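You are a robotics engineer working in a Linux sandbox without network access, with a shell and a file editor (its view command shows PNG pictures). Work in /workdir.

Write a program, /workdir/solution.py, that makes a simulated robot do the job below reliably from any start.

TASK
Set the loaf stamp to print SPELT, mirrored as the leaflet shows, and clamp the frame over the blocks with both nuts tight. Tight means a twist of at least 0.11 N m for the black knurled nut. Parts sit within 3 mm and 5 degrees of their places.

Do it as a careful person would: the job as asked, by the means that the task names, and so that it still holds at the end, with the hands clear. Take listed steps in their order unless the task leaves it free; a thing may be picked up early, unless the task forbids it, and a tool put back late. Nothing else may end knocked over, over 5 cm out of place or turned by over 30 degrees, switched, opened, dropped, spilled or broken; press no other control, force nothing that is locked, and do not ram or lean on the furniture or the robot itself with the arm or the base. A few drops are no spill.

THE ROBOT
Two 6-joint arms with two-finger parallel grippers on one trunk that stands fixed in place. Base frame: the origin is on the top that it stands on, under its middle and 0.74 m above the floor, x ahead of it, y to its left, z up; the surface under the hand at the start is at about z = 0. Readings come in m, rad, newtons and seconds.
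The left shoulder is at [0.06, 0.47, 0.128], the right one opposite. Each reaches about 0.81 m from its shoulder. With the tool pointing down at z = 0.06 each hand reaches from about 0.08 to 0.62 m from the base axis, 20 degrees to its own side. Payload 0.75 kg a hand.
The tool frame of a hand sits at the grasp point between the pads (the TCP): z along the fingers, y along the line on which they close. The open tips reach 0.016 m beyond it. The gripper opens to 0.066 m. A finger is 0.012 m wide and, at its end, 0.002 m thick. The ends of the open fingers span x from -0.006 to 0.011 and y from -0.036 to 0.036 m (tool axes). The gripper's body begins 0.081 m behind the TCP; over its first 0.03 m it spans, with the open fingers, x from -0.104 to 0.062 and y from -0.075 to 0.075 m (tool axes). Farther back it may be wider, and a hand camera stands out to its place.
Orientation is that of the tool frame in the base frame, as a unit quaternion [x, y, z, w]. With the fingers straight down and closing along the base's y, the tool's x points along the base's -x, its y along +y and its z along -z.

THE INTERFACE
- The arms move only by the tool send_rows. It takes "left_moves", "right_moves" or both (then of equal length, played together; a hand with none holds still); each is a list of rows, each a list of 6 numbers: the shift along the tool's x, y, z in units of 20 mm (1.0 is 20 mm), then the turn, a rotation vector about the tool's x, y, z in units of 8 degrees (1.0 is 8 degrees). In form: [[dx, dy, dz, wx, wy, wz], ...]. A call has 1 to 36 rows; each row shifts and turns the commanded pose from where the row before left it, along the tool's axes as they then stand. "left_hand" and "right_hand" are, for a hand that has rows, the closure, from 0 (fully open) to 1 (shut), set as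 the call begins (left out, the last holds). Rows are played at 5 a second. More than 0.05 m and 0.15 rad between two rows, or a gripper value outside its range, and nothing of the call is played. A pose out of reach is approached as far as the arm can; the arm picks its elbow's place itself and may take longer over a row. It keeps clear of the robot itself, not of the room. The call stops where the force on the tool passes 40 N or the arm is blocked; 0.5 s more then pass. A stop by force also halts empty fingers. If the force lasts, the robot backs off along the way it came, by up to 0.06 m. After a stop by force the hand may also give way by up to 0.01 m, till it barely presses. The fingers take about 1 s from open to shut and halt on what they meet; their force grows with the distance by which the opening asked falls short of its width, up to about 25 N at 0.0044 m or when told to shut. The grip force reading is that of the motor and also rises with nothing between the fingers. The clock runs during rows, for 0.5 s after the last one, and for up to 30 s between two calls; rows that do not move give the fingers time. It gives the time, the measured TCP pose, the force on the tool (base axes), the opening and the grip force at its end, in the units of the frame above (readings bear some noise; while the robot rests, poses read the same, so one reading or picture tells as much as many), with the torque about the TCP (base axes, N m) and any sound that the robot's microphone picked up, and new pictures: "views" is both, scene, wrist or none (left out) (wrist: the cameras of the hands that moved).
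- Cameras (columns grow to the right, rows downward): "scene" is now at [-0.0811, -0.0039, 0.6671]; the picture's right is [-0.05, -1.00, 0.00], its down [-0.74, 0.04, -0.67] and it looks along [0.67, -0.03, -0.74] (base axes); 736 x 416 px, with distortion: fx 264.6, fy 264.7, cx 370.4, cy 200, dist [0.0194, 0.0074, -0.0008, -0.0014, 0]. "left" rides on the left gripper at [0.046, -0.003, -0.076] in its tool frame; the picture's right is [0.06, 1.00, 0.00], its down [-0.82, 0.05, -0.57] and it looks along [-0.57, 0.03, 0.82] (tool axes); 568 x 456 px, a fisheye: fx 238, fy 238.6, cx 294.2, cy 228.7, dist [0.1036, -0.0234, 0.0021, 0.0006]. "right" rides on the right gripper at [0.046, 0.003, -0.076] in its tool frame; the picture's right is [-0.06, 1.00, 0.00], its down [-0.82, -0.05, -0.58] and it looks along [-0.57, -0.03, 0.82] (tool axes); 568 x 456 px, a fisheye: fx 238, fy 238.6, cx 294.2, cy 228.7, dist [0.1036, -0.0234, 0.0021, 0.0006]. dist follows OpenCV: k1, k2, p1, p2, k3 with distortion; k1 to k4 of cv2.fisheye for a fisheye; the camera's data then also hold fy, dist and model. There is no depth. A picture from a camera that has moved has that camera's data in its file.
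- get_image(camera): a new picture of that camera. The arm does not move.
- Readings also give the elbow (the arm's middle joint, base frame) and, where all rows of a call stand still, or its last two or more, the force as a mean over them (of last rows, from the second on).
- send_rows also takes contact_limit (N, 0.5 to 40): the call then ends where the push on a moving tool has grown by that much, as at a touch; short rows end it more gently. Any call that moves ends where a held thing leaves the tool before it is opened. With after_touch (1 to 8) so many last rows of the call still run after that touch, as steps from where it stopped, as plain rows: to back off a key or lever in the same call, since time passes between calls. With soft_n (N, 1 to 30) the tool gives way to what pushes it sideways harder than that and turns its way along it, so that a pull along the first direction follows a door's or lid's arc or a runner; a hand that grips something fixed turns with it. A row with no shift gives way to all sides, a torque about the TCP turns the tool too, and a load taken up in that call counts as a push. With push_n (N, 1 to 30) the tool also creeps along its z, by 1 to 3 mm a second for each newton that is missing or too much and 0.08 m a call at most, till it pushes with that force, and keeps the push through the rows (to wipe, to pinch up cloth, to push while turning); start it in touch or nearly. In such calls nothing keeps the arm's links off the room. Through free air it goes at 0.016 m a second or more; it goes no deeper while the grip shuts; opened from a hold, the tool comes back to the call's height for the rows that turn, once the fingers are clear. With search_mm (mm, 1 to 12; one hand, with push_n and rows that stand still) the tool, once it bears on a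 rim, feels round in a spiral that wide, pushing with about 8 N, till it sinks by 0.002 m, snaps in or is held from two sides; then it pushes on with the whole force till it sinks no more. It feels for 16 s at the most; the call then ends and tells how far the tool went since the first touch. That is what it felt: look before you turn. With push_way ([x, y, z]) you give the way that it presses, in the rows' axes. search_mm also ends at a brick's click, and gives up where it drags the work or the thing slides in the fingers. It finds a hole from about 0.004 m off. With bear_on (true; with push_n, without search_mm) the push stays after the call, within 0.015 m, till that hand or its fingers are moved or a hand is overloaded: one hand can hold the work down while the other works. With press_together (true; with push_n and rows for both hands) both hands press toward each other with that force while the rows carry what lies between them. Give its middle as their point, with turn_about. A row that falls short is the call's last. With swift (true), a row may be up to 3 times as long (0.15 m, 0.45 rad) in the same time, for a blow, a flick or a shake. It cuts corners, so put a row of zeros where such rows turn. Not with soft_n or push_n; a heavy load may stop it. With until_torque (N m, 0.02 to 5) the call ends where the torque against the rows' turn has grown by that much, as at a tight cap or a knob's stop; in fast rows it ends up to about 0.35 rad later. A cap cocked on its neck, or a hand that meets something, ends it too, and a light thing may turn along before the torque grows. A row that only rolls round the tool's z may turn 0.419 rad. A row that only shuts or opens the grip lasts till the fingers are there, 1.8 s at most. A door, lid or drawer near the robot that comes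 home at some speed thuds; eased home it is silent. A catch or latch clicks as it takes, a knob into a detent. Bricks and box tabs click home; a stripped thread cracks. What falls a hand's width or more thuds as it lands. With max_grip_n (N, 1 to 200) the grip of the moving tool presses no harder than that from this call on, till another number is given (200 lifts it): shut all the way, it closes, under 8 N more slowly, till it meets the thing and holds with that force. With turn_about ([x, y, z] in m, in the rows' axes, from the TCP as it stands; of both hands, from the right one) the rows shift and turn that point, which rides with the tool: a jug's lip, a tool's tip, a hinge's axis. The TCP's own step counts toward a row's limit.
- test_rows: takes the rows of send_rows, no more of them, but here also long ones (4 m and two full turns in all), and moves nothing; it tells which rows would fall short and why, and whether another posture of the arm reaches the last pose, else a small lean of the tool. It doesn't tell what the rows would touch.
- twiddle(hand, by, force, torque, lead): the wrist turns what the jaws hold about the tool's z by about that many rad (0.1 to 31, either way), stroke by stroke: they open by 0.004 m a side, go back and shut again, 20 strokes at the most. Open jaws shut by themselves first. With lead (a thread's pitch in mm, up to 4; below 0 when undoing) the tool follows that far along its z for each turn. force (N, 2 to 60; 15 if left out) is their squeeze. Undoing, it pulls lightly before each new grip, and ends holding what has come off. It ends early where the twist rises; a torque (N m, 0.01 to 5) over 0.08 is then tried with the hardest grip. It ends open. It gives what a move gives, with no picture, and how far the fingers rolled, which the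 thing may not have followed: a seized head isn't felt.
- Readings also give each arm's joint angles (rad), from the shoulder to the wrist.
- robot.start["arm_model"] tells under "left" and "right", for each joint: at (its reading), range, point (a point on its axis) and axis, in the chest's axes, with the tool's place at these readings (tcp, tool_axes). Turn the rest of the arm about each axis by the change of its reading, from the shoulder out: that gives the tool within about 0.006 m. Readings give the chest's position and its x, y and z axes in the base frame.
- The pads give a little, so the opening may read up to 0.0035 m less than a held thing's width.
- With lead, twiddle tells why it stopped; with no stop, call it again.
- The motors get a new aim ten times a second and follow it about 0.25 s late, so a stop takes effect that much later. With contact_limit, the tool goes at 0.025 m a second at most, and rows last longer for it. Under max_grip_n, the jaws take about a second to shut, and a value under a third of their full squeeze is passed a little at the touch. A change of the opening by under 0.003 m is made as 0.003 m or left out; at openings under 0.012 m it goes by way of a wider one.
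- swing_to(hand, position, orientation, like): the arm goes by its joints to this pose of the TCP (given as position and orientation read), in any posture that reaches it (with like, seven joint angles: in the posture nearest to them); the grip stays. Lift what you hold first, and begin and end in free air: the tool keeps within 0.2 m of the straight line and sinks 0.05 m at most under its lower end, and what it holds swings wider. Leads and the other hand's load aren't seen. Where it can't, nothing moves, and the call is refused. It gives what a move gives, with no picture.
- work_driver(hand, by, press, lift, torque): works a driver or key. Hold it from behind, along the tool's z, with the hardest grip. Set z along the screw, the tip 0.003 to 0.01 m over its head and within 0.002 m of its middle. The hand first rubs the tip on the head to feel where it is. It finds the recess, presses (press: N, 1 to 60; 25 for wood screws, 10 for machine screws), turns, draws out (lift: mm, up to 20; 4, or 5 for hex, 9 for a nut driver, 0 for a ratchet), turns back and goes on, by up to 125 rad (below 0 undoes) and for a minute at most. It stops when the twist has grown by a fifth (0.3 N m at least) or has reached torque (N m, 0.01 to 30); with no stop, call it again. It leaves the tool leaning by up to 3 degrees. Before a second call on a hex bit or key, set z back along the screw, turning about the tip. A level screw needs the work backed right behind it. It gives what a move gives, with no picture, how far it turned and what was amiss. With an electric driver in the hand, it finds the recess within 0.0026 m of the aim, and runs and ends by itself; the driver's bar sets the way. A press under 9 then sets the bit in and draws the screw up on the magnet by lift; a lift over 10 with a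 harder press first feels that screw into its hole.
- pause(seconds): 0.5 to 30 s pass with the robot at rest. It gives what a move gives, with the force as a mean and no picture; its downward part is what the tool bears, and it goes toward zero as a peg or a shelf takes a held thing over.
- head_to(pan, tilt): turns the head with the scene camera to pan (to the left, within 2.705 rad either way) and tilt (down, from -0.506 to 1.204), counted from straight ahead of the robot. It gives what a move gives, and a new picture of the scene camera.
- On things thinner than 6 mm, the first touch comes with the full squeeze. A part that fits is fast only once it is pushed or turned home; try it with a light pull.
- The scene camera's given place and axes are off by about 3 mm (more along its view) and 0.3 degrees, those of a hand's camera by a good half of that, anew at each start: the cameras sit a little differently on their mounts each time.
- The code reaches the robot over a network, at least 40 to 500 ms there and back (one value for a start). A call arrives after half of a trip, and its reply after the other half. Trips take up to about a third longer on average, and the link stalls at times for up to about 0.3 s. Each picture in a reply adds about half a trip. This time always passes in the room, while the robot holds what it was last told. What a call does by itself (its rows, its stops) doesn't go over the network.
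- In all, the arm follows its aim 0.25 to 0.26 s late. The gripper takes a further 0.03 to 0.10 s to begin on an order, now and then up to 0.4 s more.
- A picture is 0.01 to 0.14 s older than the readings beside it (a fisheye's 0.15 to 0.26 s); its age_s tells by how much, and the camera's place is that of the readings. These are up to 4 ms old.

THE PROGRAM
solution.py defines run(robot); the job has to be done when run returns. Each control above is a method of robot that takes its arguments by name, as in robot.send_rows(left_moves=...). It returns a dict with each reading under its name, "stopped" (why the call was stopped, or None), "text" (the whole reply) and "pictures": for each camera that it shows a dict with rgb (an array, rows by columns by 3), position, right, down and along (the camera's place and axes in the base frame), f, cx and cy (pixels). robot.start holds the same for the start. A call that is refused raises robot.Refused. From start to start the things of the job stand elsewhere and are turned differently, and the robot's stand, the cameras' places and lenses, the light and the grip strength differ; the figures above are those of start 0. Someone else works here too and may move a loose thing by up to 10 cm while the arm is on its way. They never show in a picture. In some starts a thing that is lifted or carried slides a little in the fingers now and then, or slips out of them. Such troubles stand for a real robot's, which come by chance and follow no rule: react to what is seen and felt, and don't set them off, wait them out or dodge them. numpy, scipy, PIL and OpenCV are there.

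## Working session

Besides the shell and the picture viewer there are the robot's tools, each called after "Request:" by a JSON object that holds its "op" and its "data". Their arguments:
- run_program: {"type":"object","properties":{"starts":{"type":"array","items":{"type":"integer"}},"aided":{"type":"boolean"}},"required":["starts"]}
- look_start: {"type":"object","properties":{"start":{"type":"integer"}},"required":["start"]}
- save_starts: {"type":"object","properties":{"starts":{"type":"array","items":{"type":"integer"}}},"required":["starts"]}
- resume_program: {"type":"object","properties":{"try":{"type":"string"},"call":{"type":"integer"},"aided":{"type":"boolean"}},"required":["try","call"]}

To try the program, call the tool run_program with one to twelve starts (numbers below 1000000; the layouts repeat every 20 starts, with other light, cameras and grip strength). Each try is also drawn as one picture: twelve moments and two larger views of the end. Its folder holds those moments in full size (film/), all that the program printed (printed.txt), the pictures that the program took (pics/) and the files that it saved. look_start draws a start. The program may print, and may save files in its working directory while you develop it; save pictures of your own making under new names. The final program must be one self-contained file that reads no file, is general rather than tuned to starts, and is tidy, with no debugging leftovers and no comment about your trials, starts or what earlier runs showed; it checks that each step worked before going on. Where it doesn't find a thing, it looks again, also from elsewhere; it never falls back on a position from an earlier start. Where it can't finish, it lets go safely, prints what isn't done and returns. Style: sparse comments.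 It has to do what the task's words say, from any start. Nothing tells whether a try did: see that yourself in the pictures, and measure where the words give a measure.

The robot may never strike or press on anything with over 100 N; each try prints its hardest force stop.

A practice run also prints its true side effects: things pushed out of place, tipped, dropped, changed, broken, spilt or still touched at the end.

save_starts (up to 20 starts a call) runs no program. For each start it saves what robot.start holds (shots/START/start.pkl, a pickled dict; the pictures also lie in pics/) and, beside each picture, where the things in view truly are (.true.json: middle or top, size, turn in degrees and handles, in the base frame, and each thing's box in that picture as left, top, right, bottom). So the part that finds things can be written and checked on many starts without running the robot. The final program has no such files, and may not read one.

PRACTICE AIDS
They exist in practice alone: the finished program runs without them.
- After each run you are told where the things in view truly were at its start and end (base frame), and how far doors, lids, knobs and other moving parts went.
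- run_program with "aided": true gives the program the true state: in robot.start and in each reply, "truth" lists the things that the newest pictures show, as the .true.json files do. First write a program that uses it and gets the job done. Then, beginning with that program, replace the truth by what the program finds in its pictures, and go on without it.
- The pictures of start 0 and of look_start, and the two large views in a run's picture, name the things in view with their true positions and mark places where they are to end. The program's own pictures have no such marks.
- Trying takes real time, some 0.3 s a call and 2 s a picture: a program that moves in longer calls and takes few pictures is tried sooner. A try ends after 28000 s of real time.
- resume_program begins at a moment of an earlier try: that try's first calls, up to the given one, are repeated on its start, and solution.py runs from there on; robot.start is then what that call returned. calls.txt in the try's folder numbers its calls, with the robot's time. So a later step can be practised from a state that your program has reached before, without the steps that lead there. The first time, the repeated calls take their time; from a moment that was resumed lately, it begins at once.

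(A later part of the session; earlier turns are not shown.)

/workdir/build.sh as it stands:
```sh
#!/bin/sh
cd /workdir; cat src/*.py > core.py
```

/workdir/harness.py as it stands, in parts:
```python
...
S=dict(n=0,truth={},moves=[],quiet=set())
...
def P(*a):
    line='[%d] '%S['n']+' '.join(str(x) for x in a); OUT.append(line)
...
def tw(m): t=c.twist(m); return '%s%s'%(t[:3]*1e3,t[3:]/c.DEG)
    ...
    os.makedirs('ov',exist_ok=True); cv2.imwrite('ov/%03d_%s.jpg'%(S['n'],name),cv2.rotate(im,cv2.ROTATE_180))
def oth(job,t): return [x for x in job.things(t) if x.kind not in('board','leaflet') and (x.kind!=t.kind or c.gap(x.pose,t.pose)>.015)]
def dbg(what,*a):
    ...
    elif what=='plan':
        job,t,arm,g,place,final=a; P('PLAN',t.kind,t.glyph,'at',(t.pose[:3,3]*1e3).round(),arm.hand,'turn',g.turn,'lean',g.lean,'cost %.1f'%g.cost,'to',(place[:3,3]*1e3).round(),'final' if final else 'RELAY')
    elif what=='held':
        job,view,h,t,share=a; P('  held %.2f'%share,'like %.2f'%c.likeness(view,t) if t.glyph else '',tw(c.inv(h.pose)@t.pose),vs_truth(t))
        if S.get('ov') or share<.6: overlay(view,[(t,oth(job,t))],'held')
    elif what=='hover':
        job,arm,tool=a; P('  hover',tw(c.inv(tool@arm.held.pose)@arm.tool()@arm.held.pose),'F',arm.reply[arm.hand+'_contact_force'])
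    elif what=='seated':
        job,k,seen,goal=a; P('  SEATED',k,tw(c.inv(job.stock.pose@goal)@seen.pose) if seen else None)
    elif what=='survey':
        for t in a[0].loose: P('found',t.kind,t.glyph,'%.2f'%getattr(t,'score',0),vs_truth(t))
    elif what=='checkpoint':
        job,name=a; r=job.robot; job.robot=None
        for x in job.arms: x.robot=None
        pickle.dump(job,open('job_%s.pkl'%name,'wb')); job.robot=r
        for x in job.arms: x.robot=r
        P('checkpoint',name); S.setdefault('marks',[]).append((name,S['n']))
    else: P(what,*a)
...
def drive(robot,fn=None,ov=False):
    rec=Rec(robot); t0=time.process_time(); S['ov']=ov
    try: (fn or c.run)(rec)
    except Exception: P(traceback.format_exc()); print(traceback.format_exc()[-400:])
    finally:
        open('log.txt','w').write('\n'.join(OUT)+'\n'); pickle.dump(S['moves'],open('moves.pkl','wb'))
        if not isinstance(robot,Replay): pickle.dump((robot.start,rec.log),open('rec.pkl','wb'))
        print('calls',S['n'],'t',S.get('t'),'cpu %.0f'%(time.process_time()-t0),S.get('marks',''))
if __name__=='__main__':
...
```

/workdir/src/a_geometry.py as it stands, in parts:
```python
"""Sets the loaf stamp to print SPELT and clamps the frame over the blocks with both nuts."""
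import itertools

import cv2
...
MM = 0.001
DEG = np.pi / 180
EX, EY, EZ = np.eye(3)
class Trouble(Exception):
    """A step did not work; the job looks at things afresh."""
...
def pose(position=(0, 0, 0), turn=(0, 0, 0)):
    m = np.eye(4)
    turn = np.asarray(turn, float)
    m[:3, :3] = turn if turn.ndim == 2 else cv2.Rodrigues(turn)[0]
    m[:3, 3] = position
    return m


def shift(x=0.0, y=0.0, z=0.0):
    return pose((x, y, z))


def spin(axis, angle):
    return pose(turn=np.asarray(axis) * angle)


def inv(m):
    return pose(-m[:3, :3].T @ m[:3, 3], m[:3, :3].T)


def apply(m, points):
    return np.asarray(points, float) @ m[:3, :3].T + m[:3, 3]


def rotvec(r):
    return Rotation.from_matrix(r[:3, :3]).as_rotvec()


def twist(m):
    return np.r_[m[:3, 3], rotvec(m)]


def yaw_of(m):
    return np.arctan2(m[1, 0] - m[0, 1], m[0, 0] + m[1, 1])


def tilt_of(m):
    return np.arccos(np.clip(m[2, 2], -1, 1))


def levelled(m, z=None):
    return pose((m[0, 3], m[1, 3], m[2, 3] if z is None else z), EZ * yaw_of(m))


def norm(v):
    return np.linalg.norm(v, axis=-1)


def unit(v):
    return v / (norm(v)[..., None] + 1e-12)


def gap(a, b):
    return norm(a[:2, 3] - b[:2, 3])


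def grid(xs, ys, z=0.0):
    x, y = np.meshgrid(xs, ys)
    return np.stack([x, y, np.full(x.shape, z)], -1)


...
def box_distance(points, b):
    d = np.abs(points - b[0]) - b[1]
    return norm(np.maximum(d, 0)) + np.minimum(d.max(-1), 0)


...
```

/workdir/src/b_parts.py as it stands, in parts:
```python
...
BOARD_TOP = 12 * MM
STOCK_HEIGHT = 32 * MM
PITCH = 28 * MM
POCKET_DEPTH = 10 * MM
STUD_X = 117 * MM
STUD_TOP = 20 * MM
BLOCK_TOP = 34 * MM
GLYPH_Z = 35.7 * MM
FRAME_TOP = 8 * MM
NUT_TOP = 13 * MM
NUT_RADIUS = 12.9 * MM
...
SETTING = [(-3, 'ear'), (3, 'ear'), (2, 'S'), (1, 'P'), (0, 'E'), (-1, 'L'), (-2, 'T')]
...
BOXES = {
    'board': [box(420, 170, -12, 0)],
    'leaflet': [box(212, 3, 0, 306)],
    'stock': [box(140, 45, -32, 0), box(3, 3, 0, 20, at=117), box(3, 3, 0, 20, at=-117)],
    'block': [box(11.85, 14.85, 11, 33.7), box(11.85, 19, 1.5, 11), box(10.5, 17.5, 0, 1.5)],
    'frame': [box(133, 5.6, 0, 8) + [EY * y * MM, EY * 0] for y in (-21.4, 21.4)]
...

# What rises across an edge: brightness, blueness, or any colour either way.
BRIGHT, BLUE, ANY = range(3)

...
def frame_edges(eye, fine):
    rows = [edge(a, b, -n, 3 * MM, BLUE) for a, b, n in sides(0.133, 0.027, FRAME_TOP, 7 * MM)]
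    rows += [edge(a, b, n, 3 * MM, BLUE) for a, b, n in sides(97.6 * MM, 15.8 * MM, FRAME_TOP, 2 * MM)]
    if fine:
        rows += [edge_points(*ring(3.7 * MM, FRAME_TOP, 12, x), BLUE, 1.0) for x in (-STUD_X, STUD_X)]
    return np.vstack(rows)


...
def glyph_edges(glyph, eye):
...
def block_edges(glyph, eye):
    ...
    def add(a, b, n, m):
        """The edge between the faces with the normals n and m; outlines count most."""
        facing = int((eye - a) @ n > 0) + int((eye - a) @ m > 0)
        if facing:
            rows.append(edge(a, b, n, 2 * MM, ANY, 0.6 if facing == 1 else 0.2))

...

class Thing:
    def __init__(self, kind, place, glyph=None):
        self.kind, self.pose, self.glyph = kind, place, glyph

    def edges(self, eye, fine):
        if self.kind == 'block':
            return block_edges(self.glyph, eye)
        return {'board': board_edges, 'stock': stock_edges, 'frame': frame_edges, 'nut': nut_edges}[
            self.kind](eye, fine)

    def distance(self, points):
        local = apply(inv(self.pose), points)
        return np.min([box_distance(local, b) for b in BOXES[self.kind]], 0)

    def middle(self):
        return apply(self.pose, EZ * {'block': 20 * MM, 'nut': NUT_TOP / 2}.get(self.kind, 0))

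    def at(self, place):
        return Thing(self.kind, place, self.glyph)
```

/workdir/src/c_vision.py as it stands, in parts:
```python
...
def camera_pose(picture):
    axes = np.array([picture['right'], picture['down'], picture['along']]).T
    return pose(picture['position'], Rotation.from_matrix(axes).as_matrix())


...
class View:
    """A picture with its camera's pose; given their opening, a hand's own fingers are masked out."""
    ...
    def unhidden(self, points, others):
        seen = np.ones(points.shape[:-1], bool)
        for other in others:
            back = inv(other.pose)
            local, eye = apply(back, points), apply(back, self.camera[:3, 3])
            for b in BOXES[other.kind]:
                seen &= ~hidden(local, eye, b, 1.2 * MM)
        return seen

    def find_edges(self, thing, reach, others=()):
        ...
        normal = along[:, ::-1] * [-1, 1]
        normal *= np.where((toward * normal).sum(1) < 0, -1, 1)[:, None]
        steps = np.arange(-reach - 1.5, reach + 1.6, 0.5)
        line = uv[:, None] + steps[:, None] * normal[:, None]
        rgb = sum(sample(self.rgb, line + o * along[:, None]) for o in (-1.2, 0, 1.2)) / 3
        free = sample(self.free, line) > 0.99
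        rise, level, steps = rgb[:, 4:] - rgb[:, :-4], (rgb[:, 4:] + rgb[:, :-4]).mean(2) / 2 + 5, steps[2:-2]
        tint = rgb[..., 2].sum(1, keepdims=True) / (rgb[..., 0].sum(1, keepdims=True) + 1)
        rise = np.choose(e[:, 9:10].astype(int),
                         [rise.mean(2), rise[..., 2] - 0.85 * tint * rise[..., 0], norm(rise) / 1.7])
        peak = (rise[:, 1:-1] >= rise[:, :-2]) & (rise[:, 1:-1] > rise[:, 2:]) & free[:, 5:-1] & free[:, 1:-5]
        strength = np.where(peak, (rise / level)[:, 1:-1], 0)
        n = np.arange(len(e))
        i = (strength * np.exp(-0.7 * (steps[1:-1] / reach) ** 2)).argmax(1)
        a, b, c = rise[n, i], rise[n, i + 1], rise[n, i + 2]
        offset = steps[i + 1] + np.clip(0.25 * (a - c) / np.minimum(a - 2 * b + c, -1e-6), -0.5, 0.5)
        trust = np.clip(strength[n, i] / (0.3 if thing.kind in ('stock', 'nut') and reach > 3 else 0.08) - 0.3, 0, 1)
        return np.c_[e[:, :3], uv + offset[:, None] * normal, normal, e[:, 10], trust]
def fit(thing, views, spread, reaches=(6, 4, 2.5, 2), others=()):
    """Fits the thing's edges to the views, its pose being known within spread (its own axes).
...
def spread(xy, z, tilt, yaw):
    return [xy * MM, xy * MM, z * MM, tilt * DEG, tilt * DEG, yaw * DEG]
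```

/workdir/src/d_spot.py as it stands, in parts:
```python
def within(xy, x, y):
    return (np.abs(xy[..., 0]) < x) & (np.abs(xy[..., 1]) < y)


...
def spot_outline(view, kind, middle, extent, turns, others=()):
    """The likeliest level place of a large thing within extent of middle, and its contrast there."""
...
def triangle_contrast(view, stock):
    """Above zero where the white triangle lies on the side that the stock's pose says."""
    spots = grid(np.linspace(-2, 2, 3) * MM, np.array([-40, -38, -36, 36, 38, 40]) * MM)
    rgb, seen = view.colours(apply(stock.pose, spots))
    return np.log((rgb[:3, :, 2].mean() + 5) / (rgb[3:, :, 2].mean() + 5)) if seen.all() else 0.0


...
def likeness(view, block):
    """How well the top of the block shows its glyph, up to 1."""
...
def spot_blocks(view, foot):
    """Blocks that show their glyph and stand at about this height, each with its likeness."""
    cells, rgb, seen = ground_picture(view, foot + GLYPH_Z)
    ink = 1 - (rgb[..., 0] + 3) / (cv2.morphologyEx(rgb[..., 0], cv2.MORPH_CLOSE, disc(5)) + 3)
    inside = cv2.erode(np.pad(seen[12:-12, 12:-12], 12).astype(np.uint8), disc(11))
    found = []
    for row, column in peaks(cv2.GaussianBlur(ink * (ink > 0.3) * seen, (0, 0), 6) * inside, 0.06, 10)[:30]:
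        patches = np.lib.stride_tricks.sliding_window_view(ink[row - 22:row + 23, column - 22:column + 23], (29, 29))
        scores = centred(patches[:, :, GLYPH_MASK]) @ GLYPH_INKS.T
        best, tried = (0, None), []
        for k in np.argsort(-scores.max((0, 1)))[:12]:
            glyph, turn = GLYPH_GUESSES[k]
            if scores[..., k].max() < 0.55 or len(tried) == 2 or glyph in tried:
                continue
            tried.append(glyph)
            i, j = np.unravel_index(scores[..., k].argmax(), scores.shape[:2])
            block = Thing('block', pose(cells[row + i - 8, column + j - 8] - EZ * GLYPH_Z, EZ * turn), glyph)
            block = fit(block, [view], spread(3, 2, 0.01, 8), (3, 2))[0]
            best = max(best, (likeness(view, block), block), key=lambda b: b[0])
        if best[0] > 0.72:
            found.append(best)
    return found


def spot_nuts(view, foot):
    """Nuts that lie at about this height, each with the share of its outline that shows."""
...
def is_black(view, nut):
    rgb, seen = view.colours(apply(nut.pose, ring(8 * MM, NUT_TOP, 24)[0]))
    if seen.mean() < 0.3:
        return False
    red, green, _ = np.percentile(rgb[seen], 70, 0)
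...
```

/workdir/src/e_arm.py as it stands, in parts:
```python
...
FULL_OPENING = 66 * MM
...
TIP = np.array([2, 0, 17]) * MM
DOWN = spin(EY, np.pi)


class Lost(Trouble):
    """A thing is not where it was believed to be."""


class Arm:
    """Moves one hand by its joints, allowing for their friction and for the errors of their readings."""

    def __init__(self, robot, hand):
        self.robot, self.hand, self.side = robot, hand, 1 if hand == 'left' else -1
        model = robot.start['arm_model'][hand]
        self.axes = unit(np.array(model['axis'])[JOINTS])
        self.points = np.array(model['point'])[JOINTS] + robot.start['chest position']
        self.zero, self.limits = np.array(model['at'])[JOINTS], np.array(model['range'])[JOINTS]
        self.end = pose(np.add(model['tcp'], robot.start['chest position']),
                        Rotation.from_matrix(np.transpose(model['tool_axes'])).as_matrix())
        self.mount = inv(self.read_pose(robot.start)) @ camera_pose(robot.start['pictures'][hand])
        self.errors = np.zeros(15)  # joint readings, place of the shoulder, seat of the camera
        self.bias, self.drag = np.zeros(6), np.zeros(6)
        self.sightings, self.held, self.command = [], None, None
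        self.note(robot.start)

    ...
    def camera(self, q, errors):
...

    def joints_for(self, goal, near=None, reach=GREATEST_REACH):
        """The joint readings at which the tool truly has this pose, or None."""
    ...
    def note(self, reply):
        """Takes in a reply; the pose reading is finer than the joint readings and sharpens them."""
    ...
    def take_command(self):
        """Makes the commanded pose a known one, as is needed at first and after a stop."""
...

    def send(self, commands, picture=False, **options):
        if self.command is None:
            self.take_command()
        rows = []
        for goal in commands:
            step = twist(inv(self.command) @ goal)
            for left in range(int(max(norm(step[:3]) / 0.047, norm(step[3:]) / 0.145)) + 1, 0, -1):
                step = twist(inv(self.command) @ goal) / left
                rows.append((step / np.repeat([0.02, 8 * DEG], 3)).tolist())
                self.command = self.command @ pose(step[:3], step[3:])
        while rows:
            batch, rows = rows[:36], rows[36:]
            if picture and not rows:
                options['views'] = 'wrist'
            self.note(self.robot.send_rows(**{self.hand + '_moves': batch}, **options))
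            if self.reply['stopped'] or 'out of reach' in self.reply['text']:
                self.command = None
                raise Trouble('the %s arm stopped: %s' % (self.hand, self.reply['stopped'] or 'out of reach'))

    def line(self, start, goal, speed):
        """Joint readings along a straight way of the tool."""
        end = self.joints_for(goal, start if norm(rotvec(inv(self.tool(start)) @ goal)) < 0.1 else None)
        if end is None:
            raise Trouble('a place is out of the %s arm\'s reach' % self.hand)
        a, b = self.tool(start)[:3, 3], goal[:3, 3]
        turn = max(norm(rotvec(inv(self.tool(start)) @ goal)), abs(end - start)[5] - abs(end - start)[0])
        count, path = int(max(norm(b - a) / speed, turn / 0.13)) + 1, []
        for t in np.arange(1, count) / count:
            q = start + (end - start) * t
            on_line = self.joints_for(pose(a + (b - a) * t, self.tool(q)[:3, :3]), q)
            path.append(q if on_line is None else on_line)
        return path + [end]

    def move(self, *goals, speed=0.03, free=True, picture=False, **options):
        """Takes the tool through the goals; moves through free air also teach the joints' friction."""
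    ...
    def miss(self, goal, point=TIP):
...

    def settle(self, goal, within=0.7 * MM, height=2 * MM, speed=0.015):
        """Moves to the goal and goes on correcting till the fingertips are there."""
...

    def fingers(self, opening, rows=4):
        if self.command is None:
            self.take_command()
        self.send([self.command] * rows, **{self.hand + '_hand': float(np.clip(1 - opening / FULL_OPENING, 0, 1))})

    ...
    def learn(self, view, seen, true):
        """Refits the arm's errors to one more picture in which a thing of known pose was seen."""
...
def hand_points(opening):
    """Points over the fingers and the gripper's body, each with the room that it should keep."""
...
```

```bash
cd /workdir; python3 - <<'EOF'
p='src/a_geometry.py'; s=open(p).read()
s=s.replace("import itertools\n","import copy\nimport functools\nimport itertools\n")
open(p,'w').write(s)

p='src/b_parts.py'; s=open(p).read()
s=s.replace("""# What rises across an edge: brightness, blueness, or any colour either way.
BRIGHT, BLUE, ANY = range(3)""","""# What rises across an edge: brightness, the look of metal, or any colour either way.
BRIGHT, METAL, ANY = range(3)""").replace("BLUE","METAL")
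old=s[s.index("class Thing:"):]
new='''class Thing:
    """A thing with its pose; parts are the things fitted to it, with their poses in its axes."""

    def __init__(self, kind, place, glyph=None):
        self.kind, self.pose, self.glyph = kind, place, glyph
        self.parts, self.score = {}, 0.0

    def edges(self, eye, fine):
        if self.kind == 'block':
            return block_edges(self.glyph, eye)
        rows = [{'board': board_edges, 'stock': stock_edges, 'frame': frame_edges, 'nut': nut_edges}[self.kind](eye, fine)]
        for part in self.parts.values() if fine else ():
            local = apply(inv(part.pose), eye)
            if part.kind == 'frame' or part.glyph and unit(local - EZ * GLYPH_Z)[2] > 0.6:
                e = glyph_edges(part.glyph, local) if part.glyph else frame_edges(local, False)
                turn = part.pose[:3, :3].T
                rows.append(np.c_[apply(part.pose, e[:, :3]), e[:, 3:6] @ turn, e[:, 6:9] @ turn, e[:, 9], e[:, 10] * 0.1])
        return np.vstack(rows)

    def distance(self, points):
        local = apply(inv(self.pose), points)
        return np.min([box_distance(local, b) for b in BOXES[self.kind]], 0)

    def middle(self):
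        return apply(self.pose, EZ * {'block': 20 * MM, 'nut': NUT_TOP / 2}.get(self.kind, 0))

    def at(self, place):
        moved = copy.copy(self)
        moved.pose = place
        return moved
'''
s=s.replace(old,new)
open(p,'w').write(s)

p='src/c_vision.py'; s=open(p).read()
s=s.replace("""        seen = np.ones(points.shape[:-1], bool)
        for other in others:""","""        seen = np.ones(points.shape[:-1], bool)
        points = points + unit(self.camera[:3, 3] - points) * 2.2 * MM
        for other in others:""")
s=s.replace("""        rise = np.choose(e[:, 9:10].astype(int),
                         [rise.mean(2), rise[..., 2] - 0.85 * tint * rise[..., 0], norm(rise) / 1.7])""","""        change, bluer = norm(rise) / 1.7, np.maximum(rise[..., 2] - 0.85 * tint * rise[..., 0], 0)
        rise = np.choose(e[:, 9:10].astype(int), [rise.mean(2), bluer + 0.3 * change, change])""")
open(p,'w').write(s)

p='src/d_spot.py'; s=open(p).read()
s=s.replace("""            block = fit(block, [view], spread(3, 2, 0.01, 8), (3, 2))[0]
            best = max(best, (likeness(view, block), block), key=lambda b: b[0])""","""            block, share, _ = fit(block, [view], spread(3, 2, 0.01, 8), (3, 2))
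            best = max(best, (likeness(view, block) * (share > 0.5), block), key=lambda b: b[0])""")
open(p,'w').write(s)

p='src/e_arm.py'; s=open(p).read()
old=s[s.index("    def send(self"):s.index("    def line(self")]
new='''    def send(self, commands, picture=False, opening=None, **options):
        if self.command is None:
            self.take_command()
        rows = []
        for goal in commands:
            step = twist(inv(self.command) @ goal)
            for left in range(int(max(norm(step[:3]) / 0.047, norm(step[3:]) / 0.145)) + 1, 0, -1):
                step = twist(inv(self.command) @ goal) / left
                rows.append((step / ROW_UNITS).tolist())
                self.command = self.command @ pose(step[:3], step[3:])
        while rows:
            batch, rows = rows[:36], rows[36:]
            if picture and not rows:
                options['views'] = 'wrist'
            if not self.play(batch, opening, **options):
                raise Trouble('the %s arm stopped: %s' % (self.hand, self.reply['stopped'] or 'out of reach'))

    def play(self, rows, opening=None, **options):
        """Sends rows as they are and tells whether all were played."""
        if opening is not None:
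            options[self.hand + '_hand'] = float(np.clip(1 - opening / FULL_OPENING, 0, 1))
        command, self.command = self.command, None
        self.note(self.robot.send_rows(**{self.hand + '_moves': rows}, **options))
        if self.reply['stopped'] or 'out of reach' in self.reply['text']:
            return False
        self.command = command
        return True

    def roll(self, angle, step, wait=0, rest=0, **options):
        """Turns the wrist alone, with so many still rows before and after."""
        count = int(np.ceil(abs(angle) / step))
        if self.command is not None:
            self.command = self.command @ spin(EZ, angle)
        still, turning = [[0] * 6], [[0] * 5 + [angle / count / ROW_UNITS[5]]]
        return self.play(still * wait + turning * count + still * rest, **options)

    def torque(self):
        return self.reply[self.hand + '_ft_torque'][2]

'''
s=s.replace(old,new)
s=s.replace("        self.send([self.command] * rows, **{self.hand + '_hand': float(np.clip(1 - opening / FULL_OPENING, 0, 1))})","        self.send([self.command] * rows, opening=opening)")
s=s.replace("DOWN = spin(EY, np.pi)\n","DOWN = spin(EY, np.pi)\nROW_UNITS = np.repeat([20 * MM, 8 * DEG], 3)\n")
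s=s.replace("self.sightings, self.held, self.command = [], None, None","self.sightings, self.held, self.grip, self.command = [], None, None, None")
open(p,'w').write(s)
EOF
cat > src/f_job.py <<'EOF'

# ---------------------------------------------------------------- the job

CARRY_HEIGHT = 85 * MM
STROKE = 70 * DEG
THREAD_START = 5.5 * MM
TIGHT = 0.2  # N m beyond the wrist's friction

# Heights over a part's place: of the highest rim on which it may catch, and at which it comes to rest.
RIMS = {'block': (POCKET_DEPTH, 0), 'frame': (BLOCK_TOP + 2 * MM - POCKET_DEPTH, 0),
        'nut': (STUD_TOP - FRAME_TOP, THREAD_START)}
NUDGES = np.array([(0, 0), (0, 0), (1.2, 0), (-1.2, 0), (0, 1), (0, -1), (2.2, 0), (-2.2, 0), (0, 0)]) * MM


class Grip:
    """One way to hold a thing: the tool's pose in the thing's axes."""

    def __init__(self, width, height, turn, lean, past=0.0, along=0.0, cost=0.0):
        self.width, self.turn, self.lean = width * MM, turn, lean
        self.opening = min(self.width + 10 * MM, FULL_OPENING)
        self.points = hand_points(self.opening)
        self.tool = (shift(along * MM, 0, height * MM) @ spin(EZ, turn * DEG) @ spin(EY, -lean * DEG) @ DOWN
                     @ shift(*EZ * past * MM - TIP))
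        self.cost = cost + abs(lean) / 10


GRIPS = {
    'block': [Grip(24 if turn % 180 else 30, 23, turn, lean, past, cost=0.2 * (7 - past))
              for turn in (0, 180, 90, 270) for lean in (0, 10, 20, -15, 30, -30, 45, -45, 55, -55) for past in (7, 1)],
    'frame': [Grip(54, 1.7 + 5 * np.sin(abs(lean) * DEG), turn, lean, along=along, cost=abs(along) / 8)
              for turn in (0, 180) for lean in (0, 10, 15, 20, 25, 30, 35, -15) for along in (0, -12, 12, -30, 30)],
    'nut': [Grip(26, 2.5 + 4 * np.sin(abs(lean) * DEG), turn, lean)
            for turn in range(0, 360, 30) for lean in (0, 15, -15, 30)],
}


def raised(tool, height=CARRY_HEIGHT + 37 * MM):
    return shift(z=max(height - tool[2, 3], 0.02)) @ tool


def is_near(a, b, across, height, angle):
    """Whether two poses agree within these mm and degrees."""
    d = twist(inv(a) @ b)
    return norm(d[:2]) < across * MM and abs(d[2]) < height * MM and norm(d[3:]) < angle * DEG


class Job:
    def __init__(self, robot):
        self.robot = robot
        self.arms = [Arm(robot, 'left'), Arm(robot, 'right')]
        self.board = self.leaflet = self.stock = None
        self.loose, self.parked = [], set()
        self.last_seen = {}

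    # ---- what stands where

    def things(self, but=None):
        fitted = [part.at(self.stock.pose @ part.pose) for part in self.stock.parts.values()] if self.stock else []
        return [t for t in [self.board, self.leaflet, self.stock] + self.loose + fitted if t and t is not but]

    def occluders(self, thing):
        return [t for t in self.things() if t.kind not in ('board', 'leaflet')
                and (t.kind != thing.kind or t.kind in ('block', 'nut') and gap(t.pose, thing.pose) > 15 * MM)]

    def room(self, tool, points, but=None):
        """How much room the hand keeps from everything, beyond what it should."""
        world = apply(tool, points[:, :3])
        near = [t for t in self.things(but) if t.kind not in ('block', 'nut') or gap(t.pose, tool) < 0.2]
        return (np.min([world[:, 2]] + [t.distance(world) for t in near], 0) - points[:, 3]).min()

    # ---- getting about

    def travel(self, arm, goal, picture=False):
        """Takes the hand up, across and down to the goal, with the other arm out of the way."""
        for other in self.arms:
            if other is not arm:
                self.park(other)
        self.parked.discard(arm)
        return self.cross(arm, goal, picture)

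    def cross(self, arm, goal, picture=False):
        here, way = arm.tool(), []
        if gap(here, goal) > 0.012 or norm(rotvec(inv(here) @ goal)) > 0.2:
            for end in (here, goal):
                lifts = [shift(z=z) @ end for z in np.arange(CARRY_HEIGHT + 0.037 - end[2, 3], 0.008, -0.008)]
                way += [m for m in lifts if arm.joints_for(m) is not None][:1]
        return arm.move(*way, goal, picture=picture, opening=None if arm.held else FULL_OPENING)

    def park(self, arm):
        if arm not in self.parked:
            self.cross(arm, shift(0.25, 0.38 * arm.side, 0.19) @ DOWN)
            self.parked.add(arm)

    def look(self, arm, point, distance, yaw=0.0, lean=0.0):
        """A picture of the point from the hand's camera, leaning as far as is needed; None if out of reach."""
        away = unit((point - arm.points[1]) * [1, 1, 0])
        for more in np.arange(0, 45, 5) * DEG:
            tool = (shift(*point) @ spin(np.cross(away, EZ), more) @ spin(EZ, yaw) @ spin(EY, -lean) @ DOWN
                    @ shift(-0.035, 0, -distance))
            if arm.reaches(tool) and self.room(tool, hand_points(FULL_OPENING)) > 5 * MM and tool[2, 3] > 0.1:
                return self.travel(arm, tool, picture=True)
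        return None

    def arm_at(self, point):
        return self.arms[int(point[1] < 0)]

    # ---- finding things

    def scene(self, tilt=0.95, pan=0.0):
        for arm in self.arms:
            self.park(arm)
        picture = self.robot.head_to(pan=pan, tilt=tilt)['pictures']['scene']
        return View(picture, camera_pose(picture))

    def scenes(self):
        return (self.scene(tilt, pan) for pan, tilt in ((0, 0.95), (0.25, 0.85), (-0.25, 0.85)))

    def find_furniture(self):
        for view in self.scenes():
            board, contrast = spot_outline(view, 'board', (0.38, 0, BOARD_TOP), (0.15, 0.3),
                                           np.arange(-116, -63, 2) * DEG)
            if contrast > 0.2:
                self.board = fit(board, [view], spread(10, 0.01, 0.01, 2), (3, 2, 2))[0]
                middle = apply(self.board.pose, [0, 0.18, -BOARD_TOP])
                leaflet, contrast = spot_outline(view, 'leaflet', middle, (0.08, 0.45),
                                                 yaw_of(self.board.pose) + np.arange(-21, 22, 3) * DEG)
                if contrast > 0.3:
                    self.leaflet = leaflet.at(leaflet.pose @ spin(EX, -28 * DEG))
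                if self.find_stock(view):
                    self.find_frame(view)
                    return
        raise Trouble('the board and the stock are not in sight')

    def find_stock(self, view):
        stock, contrast = spot_outline(view, 'stock', apply(self.board.pose, EZ * STOCK_HEIGHT), (0.16, 0.3),
                                       np.arange(-180, 0, 3) * DEG)
        stock = fit(stock, [view], spread(10, 0.01, 0.01, 3), (4, 4, 2))[0]
        if self.stock and self.stock.parts:
            mark = stock.pose[:3, 0] @ self.stock.pose[:3, 0]
        else:
            mark = triangle_contrast(view, stock)
        if contrast < 0.1 or abs(mark) < 0.25:
            return False
        self.stock = (self.stock or stock).at(stock.pose @ spin(EZ, np.pi * (mark < 0)))
        return True

    def find_frame(self, view):
        frame, contrast = spot_outline(view, 'frame', self.board.pose[:3, 3], (0.22, 0.38),
                                       np.arange(0, 180, 3) * DEG, [t for t in (self.leaflet, self.stock) if t])
        dbg('frame', self, frame, contrast)  #dbg
        if contrast > 0.04 and 'frame' not in self.stock.parts:
            self.loose = [t for t in self.loose if t.kind != 'frame'] + [frame]

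    def see_stock(self, view, others=(), wobble=0.0):
        """Fits the stock in a hand's picture whose direction may be off by wobble; None if it isn't there."""
        others = self.occluders(self.stock) + list(others)
        turns = itertools.product((0, -wobble, wobble), repeat=2) if wobble else [(0, 0)]
        starts = [view.camera @ pose(turn=(a, b, 0)) @ inv(view.camera) @ self.stock.pose for a, b in turns]
        loose, reaches = (spread(20, 10, 5, 6), (16, 12, 8, 5, 3, 2, 2)) if wobble else (spread(6, 2, 0.7, 2), (7, 4, 3, 2, 2))
        stock, share, count = max(
            (fit(self.stock.at(start), [view], loose, reaches, others) for start in starts), key=lambda f: f[1])
        dbg('stock', self, view, stock, share, count)  #dbg
        return stock if share > 0.5 and count > 40 else None

    def follow_stock(self, view, others=()):
        """Brings the stock's pose up to date from a hand's picture; gives it as seen."""
        stock = self.see_stock(view, others) or self.see_stock(view, others, 4 * DEG)
        if not stock or tilt_of(stock.pose) > 3 * DEG:
            raise Trouble('the stock is not where it was')
        self.stock.pose = levelled(stock.pose, self.stock.pose[2, 3])
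        return stock.pose

    def calibrate(self, arm):
        """Learns the arm's errors from pictures of the stock taken in different postures."""
        row = self.stock.pose[:3, 0] * np.sign(self.stock.pose[1, 0]) * arm.side
        inward = np.arctan2(-row[1], -row[0])
        across = inward + arm.side * np.pi / 2
        for out, distance, yaw, lean in ((0.08, 0.12, across, 0), (0.08, 0.1, across, 30), (0.11, 0.11, inward, 30),
                                         (0.04, 0.07, inward, 0), (0.06, 0.08, across + arm.side * 1.3, 0),
                                         (0.12, 0.08, across, -10), (0.09, 0.09, (inward + across) / 2, 15)):
            if len(arm.sightings) == 5:
                return
            view = self.look(arm, self.stock.pose[:3, 3] + row * out, distance, yaw, lean * DEG)
            stock = view and self.see_stock(view, wobble=3.5 * DEG / (1 + len(arm.sightings)))
            if stock:
                arm.learn(view, stock.pose, self.stock.pose)
        if len(arm.sightings) < 3:
            raise Trouble('the %s hand cannot make out the stock' % arm.hand)

    def remember(self, thing, score):
        thing.score = score
        rivals = [t for t in self.loose if t.kind != 'frame' and gap(t.pose, thing.pose) < 18 * MM]
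        if all(t.score < score for t in rivals):
            self.loose = [t for t in self.loose if t not in rivals] + [thing]

    def notice(self, view):
        for score, thing in spot_blocks(view, BOARD_TOP) + spot_nuts(view, BOARD_TOP):
            if not within(apply(inv(self.stock.pose), thing.middle()), 0.15, 0.055):
                self.remember(thing, score)

    def survey(self, points, enough=lambda: False):
        """Looks down at these points for blocks and nuts."""
        for point in points:
            view = self.look(self.arm_at(point), point, 0.115, yaw_of(self.board.pose) + np.pi / 2, 10 * DEG)
            if view:
                self.notice(view)
            if enough():
                return

    def find(self, kind, glyph, near):
        """The loose thing of this kind that is handiest, looking for it where none is known."""
        def known():
            return [t for t in self.loose if t.kind == kind and t.glyph == glyph]

        if kind == 'frame':
            for view in itertools.takewhile(lambda _: not known(), self.scenes() if not known() else ()):
                self.find_frame(view)
        for along, ahead in (((-0.28, -0.09, 0.09, 0.28), (-0.08, 0.04, 0.15)),
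                             ((-0.4, -0.2, 0, 0.2, 0.4), (-0.14, -0.03, 0.09, 0.2))):
            if kind != 'frame' and not known():
                points = apply(self.board.pose, grid(along, ahead, 0.03).reshape(-1, 3))
                points = sorted(points, key=lambda p: norm(p - self.last_seen.get((kind, glyph), near)[:3, 3]))
                self.survey(points, known)
        if not known():
            raise Trouble('the %s is not in sight' % (glyph + ' block' if glyph else kind))
        return min(known(), key=lambda t: gap(t.pose, near) - (t.score > 0.85))

    def forget(self, thing):
        self.loose = [t for t in self.loose if t is not thing]
        self.last_seen[thing.kind, thing.glyph] = thing.pose

    # ---- taking and putting

    def effort(self, arm, grip, place, thing):
        """What it costs to hold the thing at this place with this grip; None if it can't be done."""
        tool = place @ grip.tool
        if tool[2, 2] > -0.45 or abs(tool[2, 1]) > 0.5:
            return None
        if not (arm.reaches(tool) and arm.reaches(raised(tool, CARRY_HEIGHT + 0.025))):
            return None
        room = self.room(tool, grip.points, thing)
        return None if room < -4 * MM else max(0, -room) / MM * 2.5

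    def free_spots(self, thing, near):
        radius = 0.14 if thing.kind == 'frame' else 0.045
        cells = apply(self.board.pose, grid(np.arange(-0.36, 0.37, 0.02), np.arange(-0.135, 0.14, 0.02)).reshape(-1, 3))
        room = np.min([t.distance(cells + EZ * 5 * MM) for t in self.things(thing) if t is not self.board], 0)
        cells = cells[room > radius]
        return cells[np.argsort(norm(cells[:, :2] - near))]

    def plan(self, thing, goals, fits):
        """The arm, grip and place for the next move: one of the goals, or a spot on the way there."""
        def options(places, allowed):
            every = [(self.effort(arm, grip, place, thing), arm, grip, place) for arm in self.arms
                     for grip in GRIPS[thing.kind] for place in places if allowed(arm, grip, place @ grip.tool)]
            return sorted([(e + grip.cost, arm, grip, place) for e, arm, grip, place in every if e is not None],
                          key=lambda o: o[0])

        takes, puts = options([thing.pose], lambda *_: True), options(goals, fits)
        direct = [(a + b - grip.cost + self.preference(grip, place), arm, grip, place) for a, arm, grip, _ in takes
                  for b, other, same, place in puts if other is arm and same is grip]
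        best = min(direct, key=lambda o: o[0], default=None)
        if not puts or not takes:
            raise Trouble('the %s cannot be reached' % thing.kind)
        if best and best[0] < takes[0][0] + puts[0][0] + 2.8:
            return best[1:] + (True,)
        _, last_arm, last_grip, goal = puts[0]
        for _, arm, grip, _ in takes[:40]:
            near = (0.25, 0) if arm is not last_arm else (0.25, 0.1 * arm.side + goal[1, 3] / 2)
            for spot in self.free_spots(thing, near)[:12:2]:
                for turn in np.array([0, 180, 90, -90, 45, -45, 135, -135]) * DEG:
                    place = pose(spot, EZ * (yaw_of(goal) + turn))
                    if self.effort(arm, grip, place, thing) == 0 and self.effort(last_arm, last_grip, place, thing) == 0:
                        return arm, grip, place, False
        if best:
            return best[1:] + (True,)
        raise Trouble('there is no way to bring the %s to its place' % thing.kind)

    def preference(self, grip, place):
        """A little is added where the camera would look away from the middle of the stock."""
        tool = place @ grip.tool
        return 0.3 * (tool[:2, 0] @ (self.stock.pose[:2, 3] - tool[:2, 3]) > 0)

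    def see(self, thing, view):
        """Fits a thing where it is believed to lie; None if it isn't there."""
        others = self.occluders(thing)
        if thing.kind == 'block':
            seen, share, _ = fit(thing, [view], spread(6, 3, 3, 8), (7, 4, 3, 2, 2), others)
            good = likeness(view, seen) > 0.75
        elif thing.kind == 'nut':
            seen, share, _ = fit(thing, [view], spread(8, 1, 0.01, 0.01), (10, 6, 4, 4), others)
            good = share > 0.5 and is_black(view, seen)
        else:
            seen, share, _ = fit(thing, [view], spread(10, 2, 0.3, 3), (20, 12, 8, 4, 2, 2), others)
            good = share > 0.6
        dbg('see', self, view, seen, share, good)  #dbg
        return seen if good else None

    def take(self, arm, thing, grip):
        """Looks at the thing from close above and grips it."""
        view = self.travel(arm, shift(z=0.055) @ thing.pose @ grip.tool, picture=True)
        seen = self.see(thing, view)
        if not seen or gap(seen.pose, thing.pose) > 0.01:
            self.forget(thing)
            self.notice(view)
            if seen:
                self.remember(seen, 0.9)
            raise Trouble('the %s is not where it was' % thing.kind)
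        thing.pose = levelled(seen.pose) if tilt_of(seen.pose) < 5 * DEG else seen.pose
        self.reach_down(arm, thing.pose @ grip.tool, grip.opening)
        arm.fingers(0)
        dbg('grip', self, arm, thing, thing.pose @ grip.tool)  #dbg
        if not -4 * MM < arm.width - grip.width < 2 * MM:
            self.let_go(arm, grip.opening)
            raise Trouble('the fingers missed the %s' % thing.kind)
        self.forget(thing)
        arm.held, arm.grip = thing.at(inv(arm.tool()) @ thing.pose), grip
        arm.held.pose[1, 3] -= arm.held.middle()[1]

    def reach_down(self, arm, tool, opening, within=1.2 * MM):
        arm.move(shift(z=0.024) @ tool, opening=opening)
        arm.settle(shift(z=0.024) @ tool, 2 * MM, 4 * MM)
        arm.move(tool, speed=0.012)
        arm.settle(tool, within, 1.2 * MM)

    def let_go(self, arm, opening, picture=False):
        arm.fingers(opening)
        arm.held = None
        return arm.move(shift(z=0.04) @ arm.tool(), speed=0.015, picture=picture)

    def check_hold(self, arm):
        if arm.held and arm.width < arm.grip.width - 8 * MM:
            thing, arm.held = arm.held, None
            self.forget(thing.at(arm.tool() @ thing.pose))
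            raise Trouble('the %s slipped from the fingers' % thing.kind)

    def put_down(self, arm, place):
        thing, tool = arm.held, place @ inv(arm.held.pose)
        self.travel(arm, shift(z=0.012) @ tool)
        self.check_hold(arm)
        arm.move(shift(z=-1.5 * MM) @ tool, speed=0.006, free=False)
        self.let_go(arm, arm.grip.opening)
        self.remember(thing.at(place), 0.9)

    def fetch(self, kind, glyph, goals, fits):
        """Gets the part into a hand that can put it at one of the goals; gives the arm and the goal."""
        for _ in range(4):
            places = [self.stock.pose @ goal for goal in goals]
            thing = self.find(kind, glyph, places[0])
            arm, grip, place, final = self.plan(thing, places, fits)
            dbg('plan', self, thing, arm, grip, place, final)  #dbg
            self.take(arm, thing, grip)
            if final:
                return arm, inv(self.stock.pose) @ place
            self.put_down(arm, place)
        raise Trouble('the %s could not be brought within reach' % kind)

    def see_held(self, arm, view):
        """Measures how the thing lies in the fingers."""
        held = arm.held.at(view.tool @ arm.held.pose)
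        blocks = [t for t in self.things() if t.kind == 'block']
        if held.kind != 'frame':
            view = View(view.picture, view.camera, view.tool)
        if held.kind == 'nut':
            seen, share, _ = fit(held, [view], spread(3, 0.5, 1, 0.01), (8, 5, 4, 4))
        else:
            seen, share, _ = fit(held, [view], np.multiply(spread(3, 3, 3, 1), [1, 0.25, 1, 0.33, 1, 1]),
                                 (8, 5, 3, 2, 2), blocks)
        dbg('held', self, view, held, seen, share)  #dbg
        if likeness(view, seen) < 0.6 if held.kind == 'block' else share < 0.35:
            raise Trouble('the %s in the hand is not made out' % held.kind)
        arm.held = seen.at(inv(view.tool) @ seen.pose)
        return seen

    def aim(self, arm, view, goal):
        """Measures the held thing and the stock in one picture; gives the tool's pose that joins them."""
        self.check_hold(arm)
        return self.follow_stock(view, [self.see_held(arm, view)]) @ goal @ inv(arm.held.pose)

    def lower(self, arm, goal):
        """Brings the held part over its place and down; where it catches, it is lifted and aimed afresh."""
        rim, rest = RIMS[arm.held.kind]
        tool = self.stock.pose @ goal @ inv(arm.held.pose)
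        tool = self.aim(arm, self.travel(arm, shift(z=max(rim + 0.02, 0.044)) @ tool, picture=True), goal)
        arm.settle(shift(z=max(rim + 0.016, 0.04)) @ tool, 1.5 * MM, 5 * MM)
        for nudge in NUDGES:
            view = arm.move(shift(z=rim + 4 * MM) @ tool, speed=0.008, free=arm.miss(tool)[2] > rim + 0.01, picture=True)
            tool = self.aim(arm, view, goal)
            aimed = shift(*self.stock.pose[:2, :2] @ nudge) @ tool
            arm.settle(shift(z=rim + 3 * MM) @ aimed, 0.6 * MM)
            dbg('hover', self, arm, tool)  #dbg
            for height in sorted({max(rim - 14 * MM, rest - 2.5 * MM), rest - 2.5 * MM}, reverse=True):
                arm.move(shift(z=height) @ aimed, speed=0.004, free=False)
                dbg('hover', self, arm, tool)  #dbg
                if arm.miss(tool)[2] > (height + 4 * MM if height > rest else rest + 2 * MM):
                    break
            else:
                return
        raise Trouble('the %s does not go into its place' % arm.held.kind)

    def release(self, arm, name, goal):
        """Lets go of the part, and makes sure that it sits at its place."""
        part = arm.held.at(goal)
        view = self.let_go(arm, arm.grip.opening, picture=True)
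        self.stock.parts[name] = part
        try:
            place = self.follow_stock(view) @ goal
            seen = self.see(part.at(place), view)
            dbg('seated', self, name, seen, place)  #dbg
            if not seen or not is_near(place, seen.pose, 2.8, 2.8, 4):
                raise Trouble('the %s does not sit right' % part.kind)
        except Trouble:
            del self.stock.parts[name]
            raise

    # ---- the steps

    def prepare(self):
        if not self.stock:
            self.find_furniture()
        for arm in self.arms:
            self.calibrate(arm)
            self.survey(apply(self.board.pose, grid([-0.28 * arm.side], (-0.07, 0.04, 0.15), 0.03)[:, 0]))
        dbg('survey', self)  #dbg

    def set_block(self, k, glyph):
        goals = [shift(k * PITCH, 0, -POCKET_DEPTH) @ spin(EZ, turn) for turn in (0, np.pi)[:1 + (glyph == 'S')]]
        arm, goal = self.fetch('block', glyph, goals, lambda _, grip, __: grip.turn % 180 == 0 and 0 <= grip.lean <= 30)
        self.lower(arm, goal)
        self.release(arm, k, goal)

    def set_frame(self):
        arm, goal = self.fetch('frame', None, [spin(EZ, 0), spin(EZ, np.pi)], lambda *_: True)
        self.lower(arm, goal)
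        self.release(arm, 'frame', goal)

    def suits_stud(self, arm, tool):
        """Upright, the fingers across the row and clear of the blocks, the wrist free to turn."""
        along = tool[:3, 0] @ self.stock.pose[:3, 0]
        q = arm.joints_for(tool) if abs(along) > 0.99 and tool[2, 2] < -0.99 else None
        return q is not None and abs(q[5]) < arm.limits[5, 1] - STROKE

    def start_nut(self, end):
        goals = [shift(end * STUD_X, 0, FRAME_TOP) @ spin(EZ, turn * DEG) for turn in range(0, 360, 30)]
        arm, goal = self.fetch('nut', None, goals, lambda arm, _, tool: self.suits_stud(arm, tool))
        self.lower(arm, goal)
        arm.roll(STROKE / 2, 0.12)
        self.release(arm, ('nut', end), shift(z=THREAD_START) @ goal)

    def tighten(self, end):
        """Runs the nut down in short strokes that keep the fingers off the blocks, then draws it tight."""
        def tool_at(stock, turn):
            return stock @ shift(end * STUD_X, 0, FRAME_TOP + 6 * MM) @ spin(EZ, turn) @ DOWN @ shift(z=-TIP[2])

        ways = [(arm, turn) for arm in self.arms for turn in (0, np.pi)
                if self.suits_stud(arm, tool_at(self.stock.pose, turn))
                and arm.reaches(shift(z=0.04) @ tool_at(self.stock.pose, turn))]
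        if not ways:
            raise Trouble('the nut cannot be reached')
        arm, turn = min(ways, key=lambda way: way[0] in self.parked)
        view = self.travel(arm, shift(z=0.04) @ tool_at(self.stock.pose, turn), picture=True)
        tool = tool_at(self.follow_stock(view), turn)
        self.reach_down(arm, tool, 36 * MM, 0.8 * MM)
        friction, turned = [], 0.0
        for _ in range(50):
            if arm.command is None:
                arm.move(tool, speed=0.008, free=False, opening=32 * MM)
            arm.roll(yaw_of(inv(arm.tool()) @ tool) - STROKE / 2, 0.4, wait=3, opening=32 * MM)
            arm.roll(STROKE, 0.14, wait=4, opening=0, until_torque=0.1)
            dbg('stroke', self, arm, tool)  #dbg
            if abs(arm.width - 2 * NUT_RADIUS) > 3 * MM:
                raise Trouble('the fingers missed the nut')
            idle = np.median(friction + [0.06])
            friction.append(arm.torque())
            for _ in range(8):
                if not idle + 0.06 < arm.torque() < idle + TIGHT:
                    break
                arm.roll(4 * DEG, 0.03, rest=2)
                dbg('stroke', self, arm, tool)  #dbg
            if arm.torque() >= idle + TIGHT:
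                self.let_go(arm, 32 * MM)
                return
        raise Trouble('the nut does not get tight')

    # ---- the whole

    def recover(self, tries):
        """Frees the hands; after several failures the stock is looked for anew."""
        for arm in self.arms:
            try:
                self.check_hold(arm)
            except Trouble as trouble:
                print(trouble)
            if arm.held:
                self.set_aside(arm)
            elif arm.tool()[2, 3] < 0.1:
                self.let_go(arm, min(max(arm.width + 4 * MM, 32 * MM), FULL_OPENING))
        if tries % 3 == 2 and self.stock:
            self.find_stock(self.scene())

    def set_aside(self, arm):
        thing = arm.held.at(arm.tool() @ arm.held.pose)
        for spot in self.free_spots(thing, thing.pose[:2, 3]):
            place = pose(spot, EZ * yaw_of(thing.pose))
            if self.effort(arm, arm.grip, place, thing) == 0:
                return self.put_down(arm, place)
        raise Trouble('there is no room to put the %s down' % thing.kind)

    def attempt(self, step):
        for tries in range(8):
            try:
                if tries:
                    self.recover(tries)
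                step()
                return True
            except (Trouble, self.robot.Refused) as trouble:
                print(trouble)
        return False

    def work(self):
        steps = [('finding the parts', self.prepare)]
        steps += [('the %s block' % glyph, functools.partial(self.set_block, k, glyph)) for k, glyph in SETTING]
        steps += [('the frame', self.set_frame)]
        for end, which in ((1, 'first'), (-1, 'second')):
            steps += [('starting the %s nut' % which, functools.partial(self.start_nut, end)),
                      ('tightening the %s nut' % which, functools.partial(self.tighten, end))]
        while steps and self.attempt(steps[0][1]):
            steps.pop(0)
            dbg('checkpoint', self, str(len(steps)))  #dbg
        self.attempt(lambda: [self.recover(0), *map(self.park, self.arms)])
        print('Not done: ' + ', '.join(name for name, _ in steps) if steps else 'The stamp is set and clamped.')


def run(robot):
    Job(robot).work()
EOF
python3 - <<'EOF'
p='/workdir/harness.py'; s=open(p).read()
s=s.replace("job,k,seen,goal=a; P('  SEATED',k,tw(c.inv(job.stock.pose@goal)@seen.pose) if seen else None)","job,k,seen,place=a; P('  SEATED',k,tw(c.inv(place)@seen.pose) if seen else None)")
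s=s.replace("    elif what=='survey':","""    elif what=='stroke':
        job,arm,tool=a; r=arm.reply; P('  stroke',tw(c.inv(tool)@arm.tool()),'w %.1f'%(arm.width*1e3),'T',arm.torque(),(r['stopped'] or '')[:90])
    elif what=='survey':""")
s=s.replace("def oth(job,t): return [x for x in job.things(t) if x.kind not in('board','leaflet') and (x.kind!=t.kind or c.gap(x.pose,t.pose)>.015)]","def oth(job,t): return job.occluders(t)")
s=s.replace("S.get('marks','')","' '.join('%s:%d'%m for m in S.get('marks',[]))")
s=s.replace("for x in job.arms: x.robot=None\n        pickle.dump(job,open('job_%s.pkl'%name,'wb')); job.robot=r","for x in job.arms: x.robot=None\n        os.makedirs('ck',exist_ok=True); pickle.dump(job,open('ck/%s.pkl'%name,'wb')); job.robot=r")
open(p,'w').write(s)
EOF
sed -i 's/^class Lost(Trouble):$/XXLOST/' src/e_arm.py; python3 - <<'EOF'
p='/workdir/src/e_arm.py'; s=open(p).read()
s=s.replace('XXLOST\n    """A thing is not where it was believed to be."""\n\n\n','')
open(p,'w').write(s)
EOF
./build.sh; python3 -c "import core"; cat > dev_solution.py <<'EOF'
import sys
sys.path.insert(0,'/workdir')
import harness
def run(robot):
    harness.drive(robot,ov=True)
EOF
cp dev_solution.py solution.py
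```

```text
(no output)
```

Request:
{"op": "run_program", "data": {"starts": [3], "aided": true}}

```text
start 3: the program ran to its end; ended at 1141 s after 414 calls; force stops 0; side effects: none; picture: runs/020_start3/film.png
truly, at the start (base frame, m): walnut stamp stock middle [0.365, 0.07, 0.038], turned -90.0 degrees; letter-p block middle [0.31, 0.27, 0.031], turned -90.0 degrees; wheat-ear block middle [0.398, 0.241, 0.031], turned 85.0 degrees; letter-t block middle [0.404, 0.363, 0.03], turned 76.0 degrees; letter-l block middle [0.31, -0.13, 0.03], turned -88.0 degrees; wheat-ear block middle [0.318, -0.242, 0.031], turned 170.0 degrees; letter-s block middle [0.418, -0.295, 0.031], turned -25.0 degrees; letter-e block middle [0.441, 0.315, 0.03], turned 84.0 degrees; keeper frame middle [0.49, 0.136, 0.016], turned 96.0 degrees; black knurled nut middle [0.363, -0.185, 0.019], turned 114.0 degrees; black knurled nut middle [0.518, -0.273, 0.019], turned -9.0 degrees; letter-y block middle [0.39, -0.13, 0.031], turned -94.0 degrees; loaf stamp board middle [0.37, 0.07, 0.006], turned -90.0 degrees; loaf stamp leaflet middle [0.645, -0.17, 0.133], turned -90.0 degrees; letter-o block middle [0.31, 0.335, 0.031], turned -93.0 degrees
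truly, at the end (base frame, m): walnut stamp stock middle [0.365, 0.073, 0.038], turned -91.0 degrees; letter-p block middle [0.365, 0.045, 0.053], turned -91.0 degrees; wheat-ear block middle [0.366, 0.157, 0.053], turned -90.0 degrees; letter-t block middle [0.366, 0.129, 0.052], turned -90.0 degrees; letter-l block middle [0.366, 0.101, 0.052], turned -90.0 degrees; wheat-ear block middle [0.365, -0.011, 0.053], turned -91.0 degrees; letter-s block middle [0.365, 0.017, 0.053], turned -91.0 degrees; letter-e block middle [0.366, 0.073, 0.052], turned -91.0 degrees; keeper frame middle [0.365, 0.073, 0.048], turned -90.0 degrees; black knurled nut middle [0.364, -0.043, 0.058], turned 159.0 degrees; black knurled nut middle [0.366, 0.189, 0.064], turned -141.0 degrees; letter-o block middle [0.31, 0.335, 0.031], turned -93.0 degrees; letter-y block middle [0.39, -0.13, 0.031], turned -94.0 degrees; loaf stamp board middle [0.37, 0.07, 0.006], turned -90.0 degrees; napkin middle [0.548, -0.566, 0.026], its own corners [[0.475, -0.494, 0.001], [0.531, -0.617, 0.001], [0.5, -0.658, 0.01], [0.69, -0.5, 0.003]], 23% lying open; dark trug handle middle [0.425, 0.69, 0.008], turned -90.0 degrees
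the fingers missed the block
the block is not where it was
the nut in the hand is not made out
the nut in the hand is not made out
the nut in the hand is not made out
the nut in the hand is not made out
the nut in the hand is not made out
the nut in the hand is not made out
the nut does not sit right
the nut is not in sight
Not done: starting the second nut, tightening the second nut
calls 414 t 1141.3 cpu 31 12:24 11:39 10:56 9:68 8:81 7:97 6:142 5:156 4:171 3:183 2:259
```

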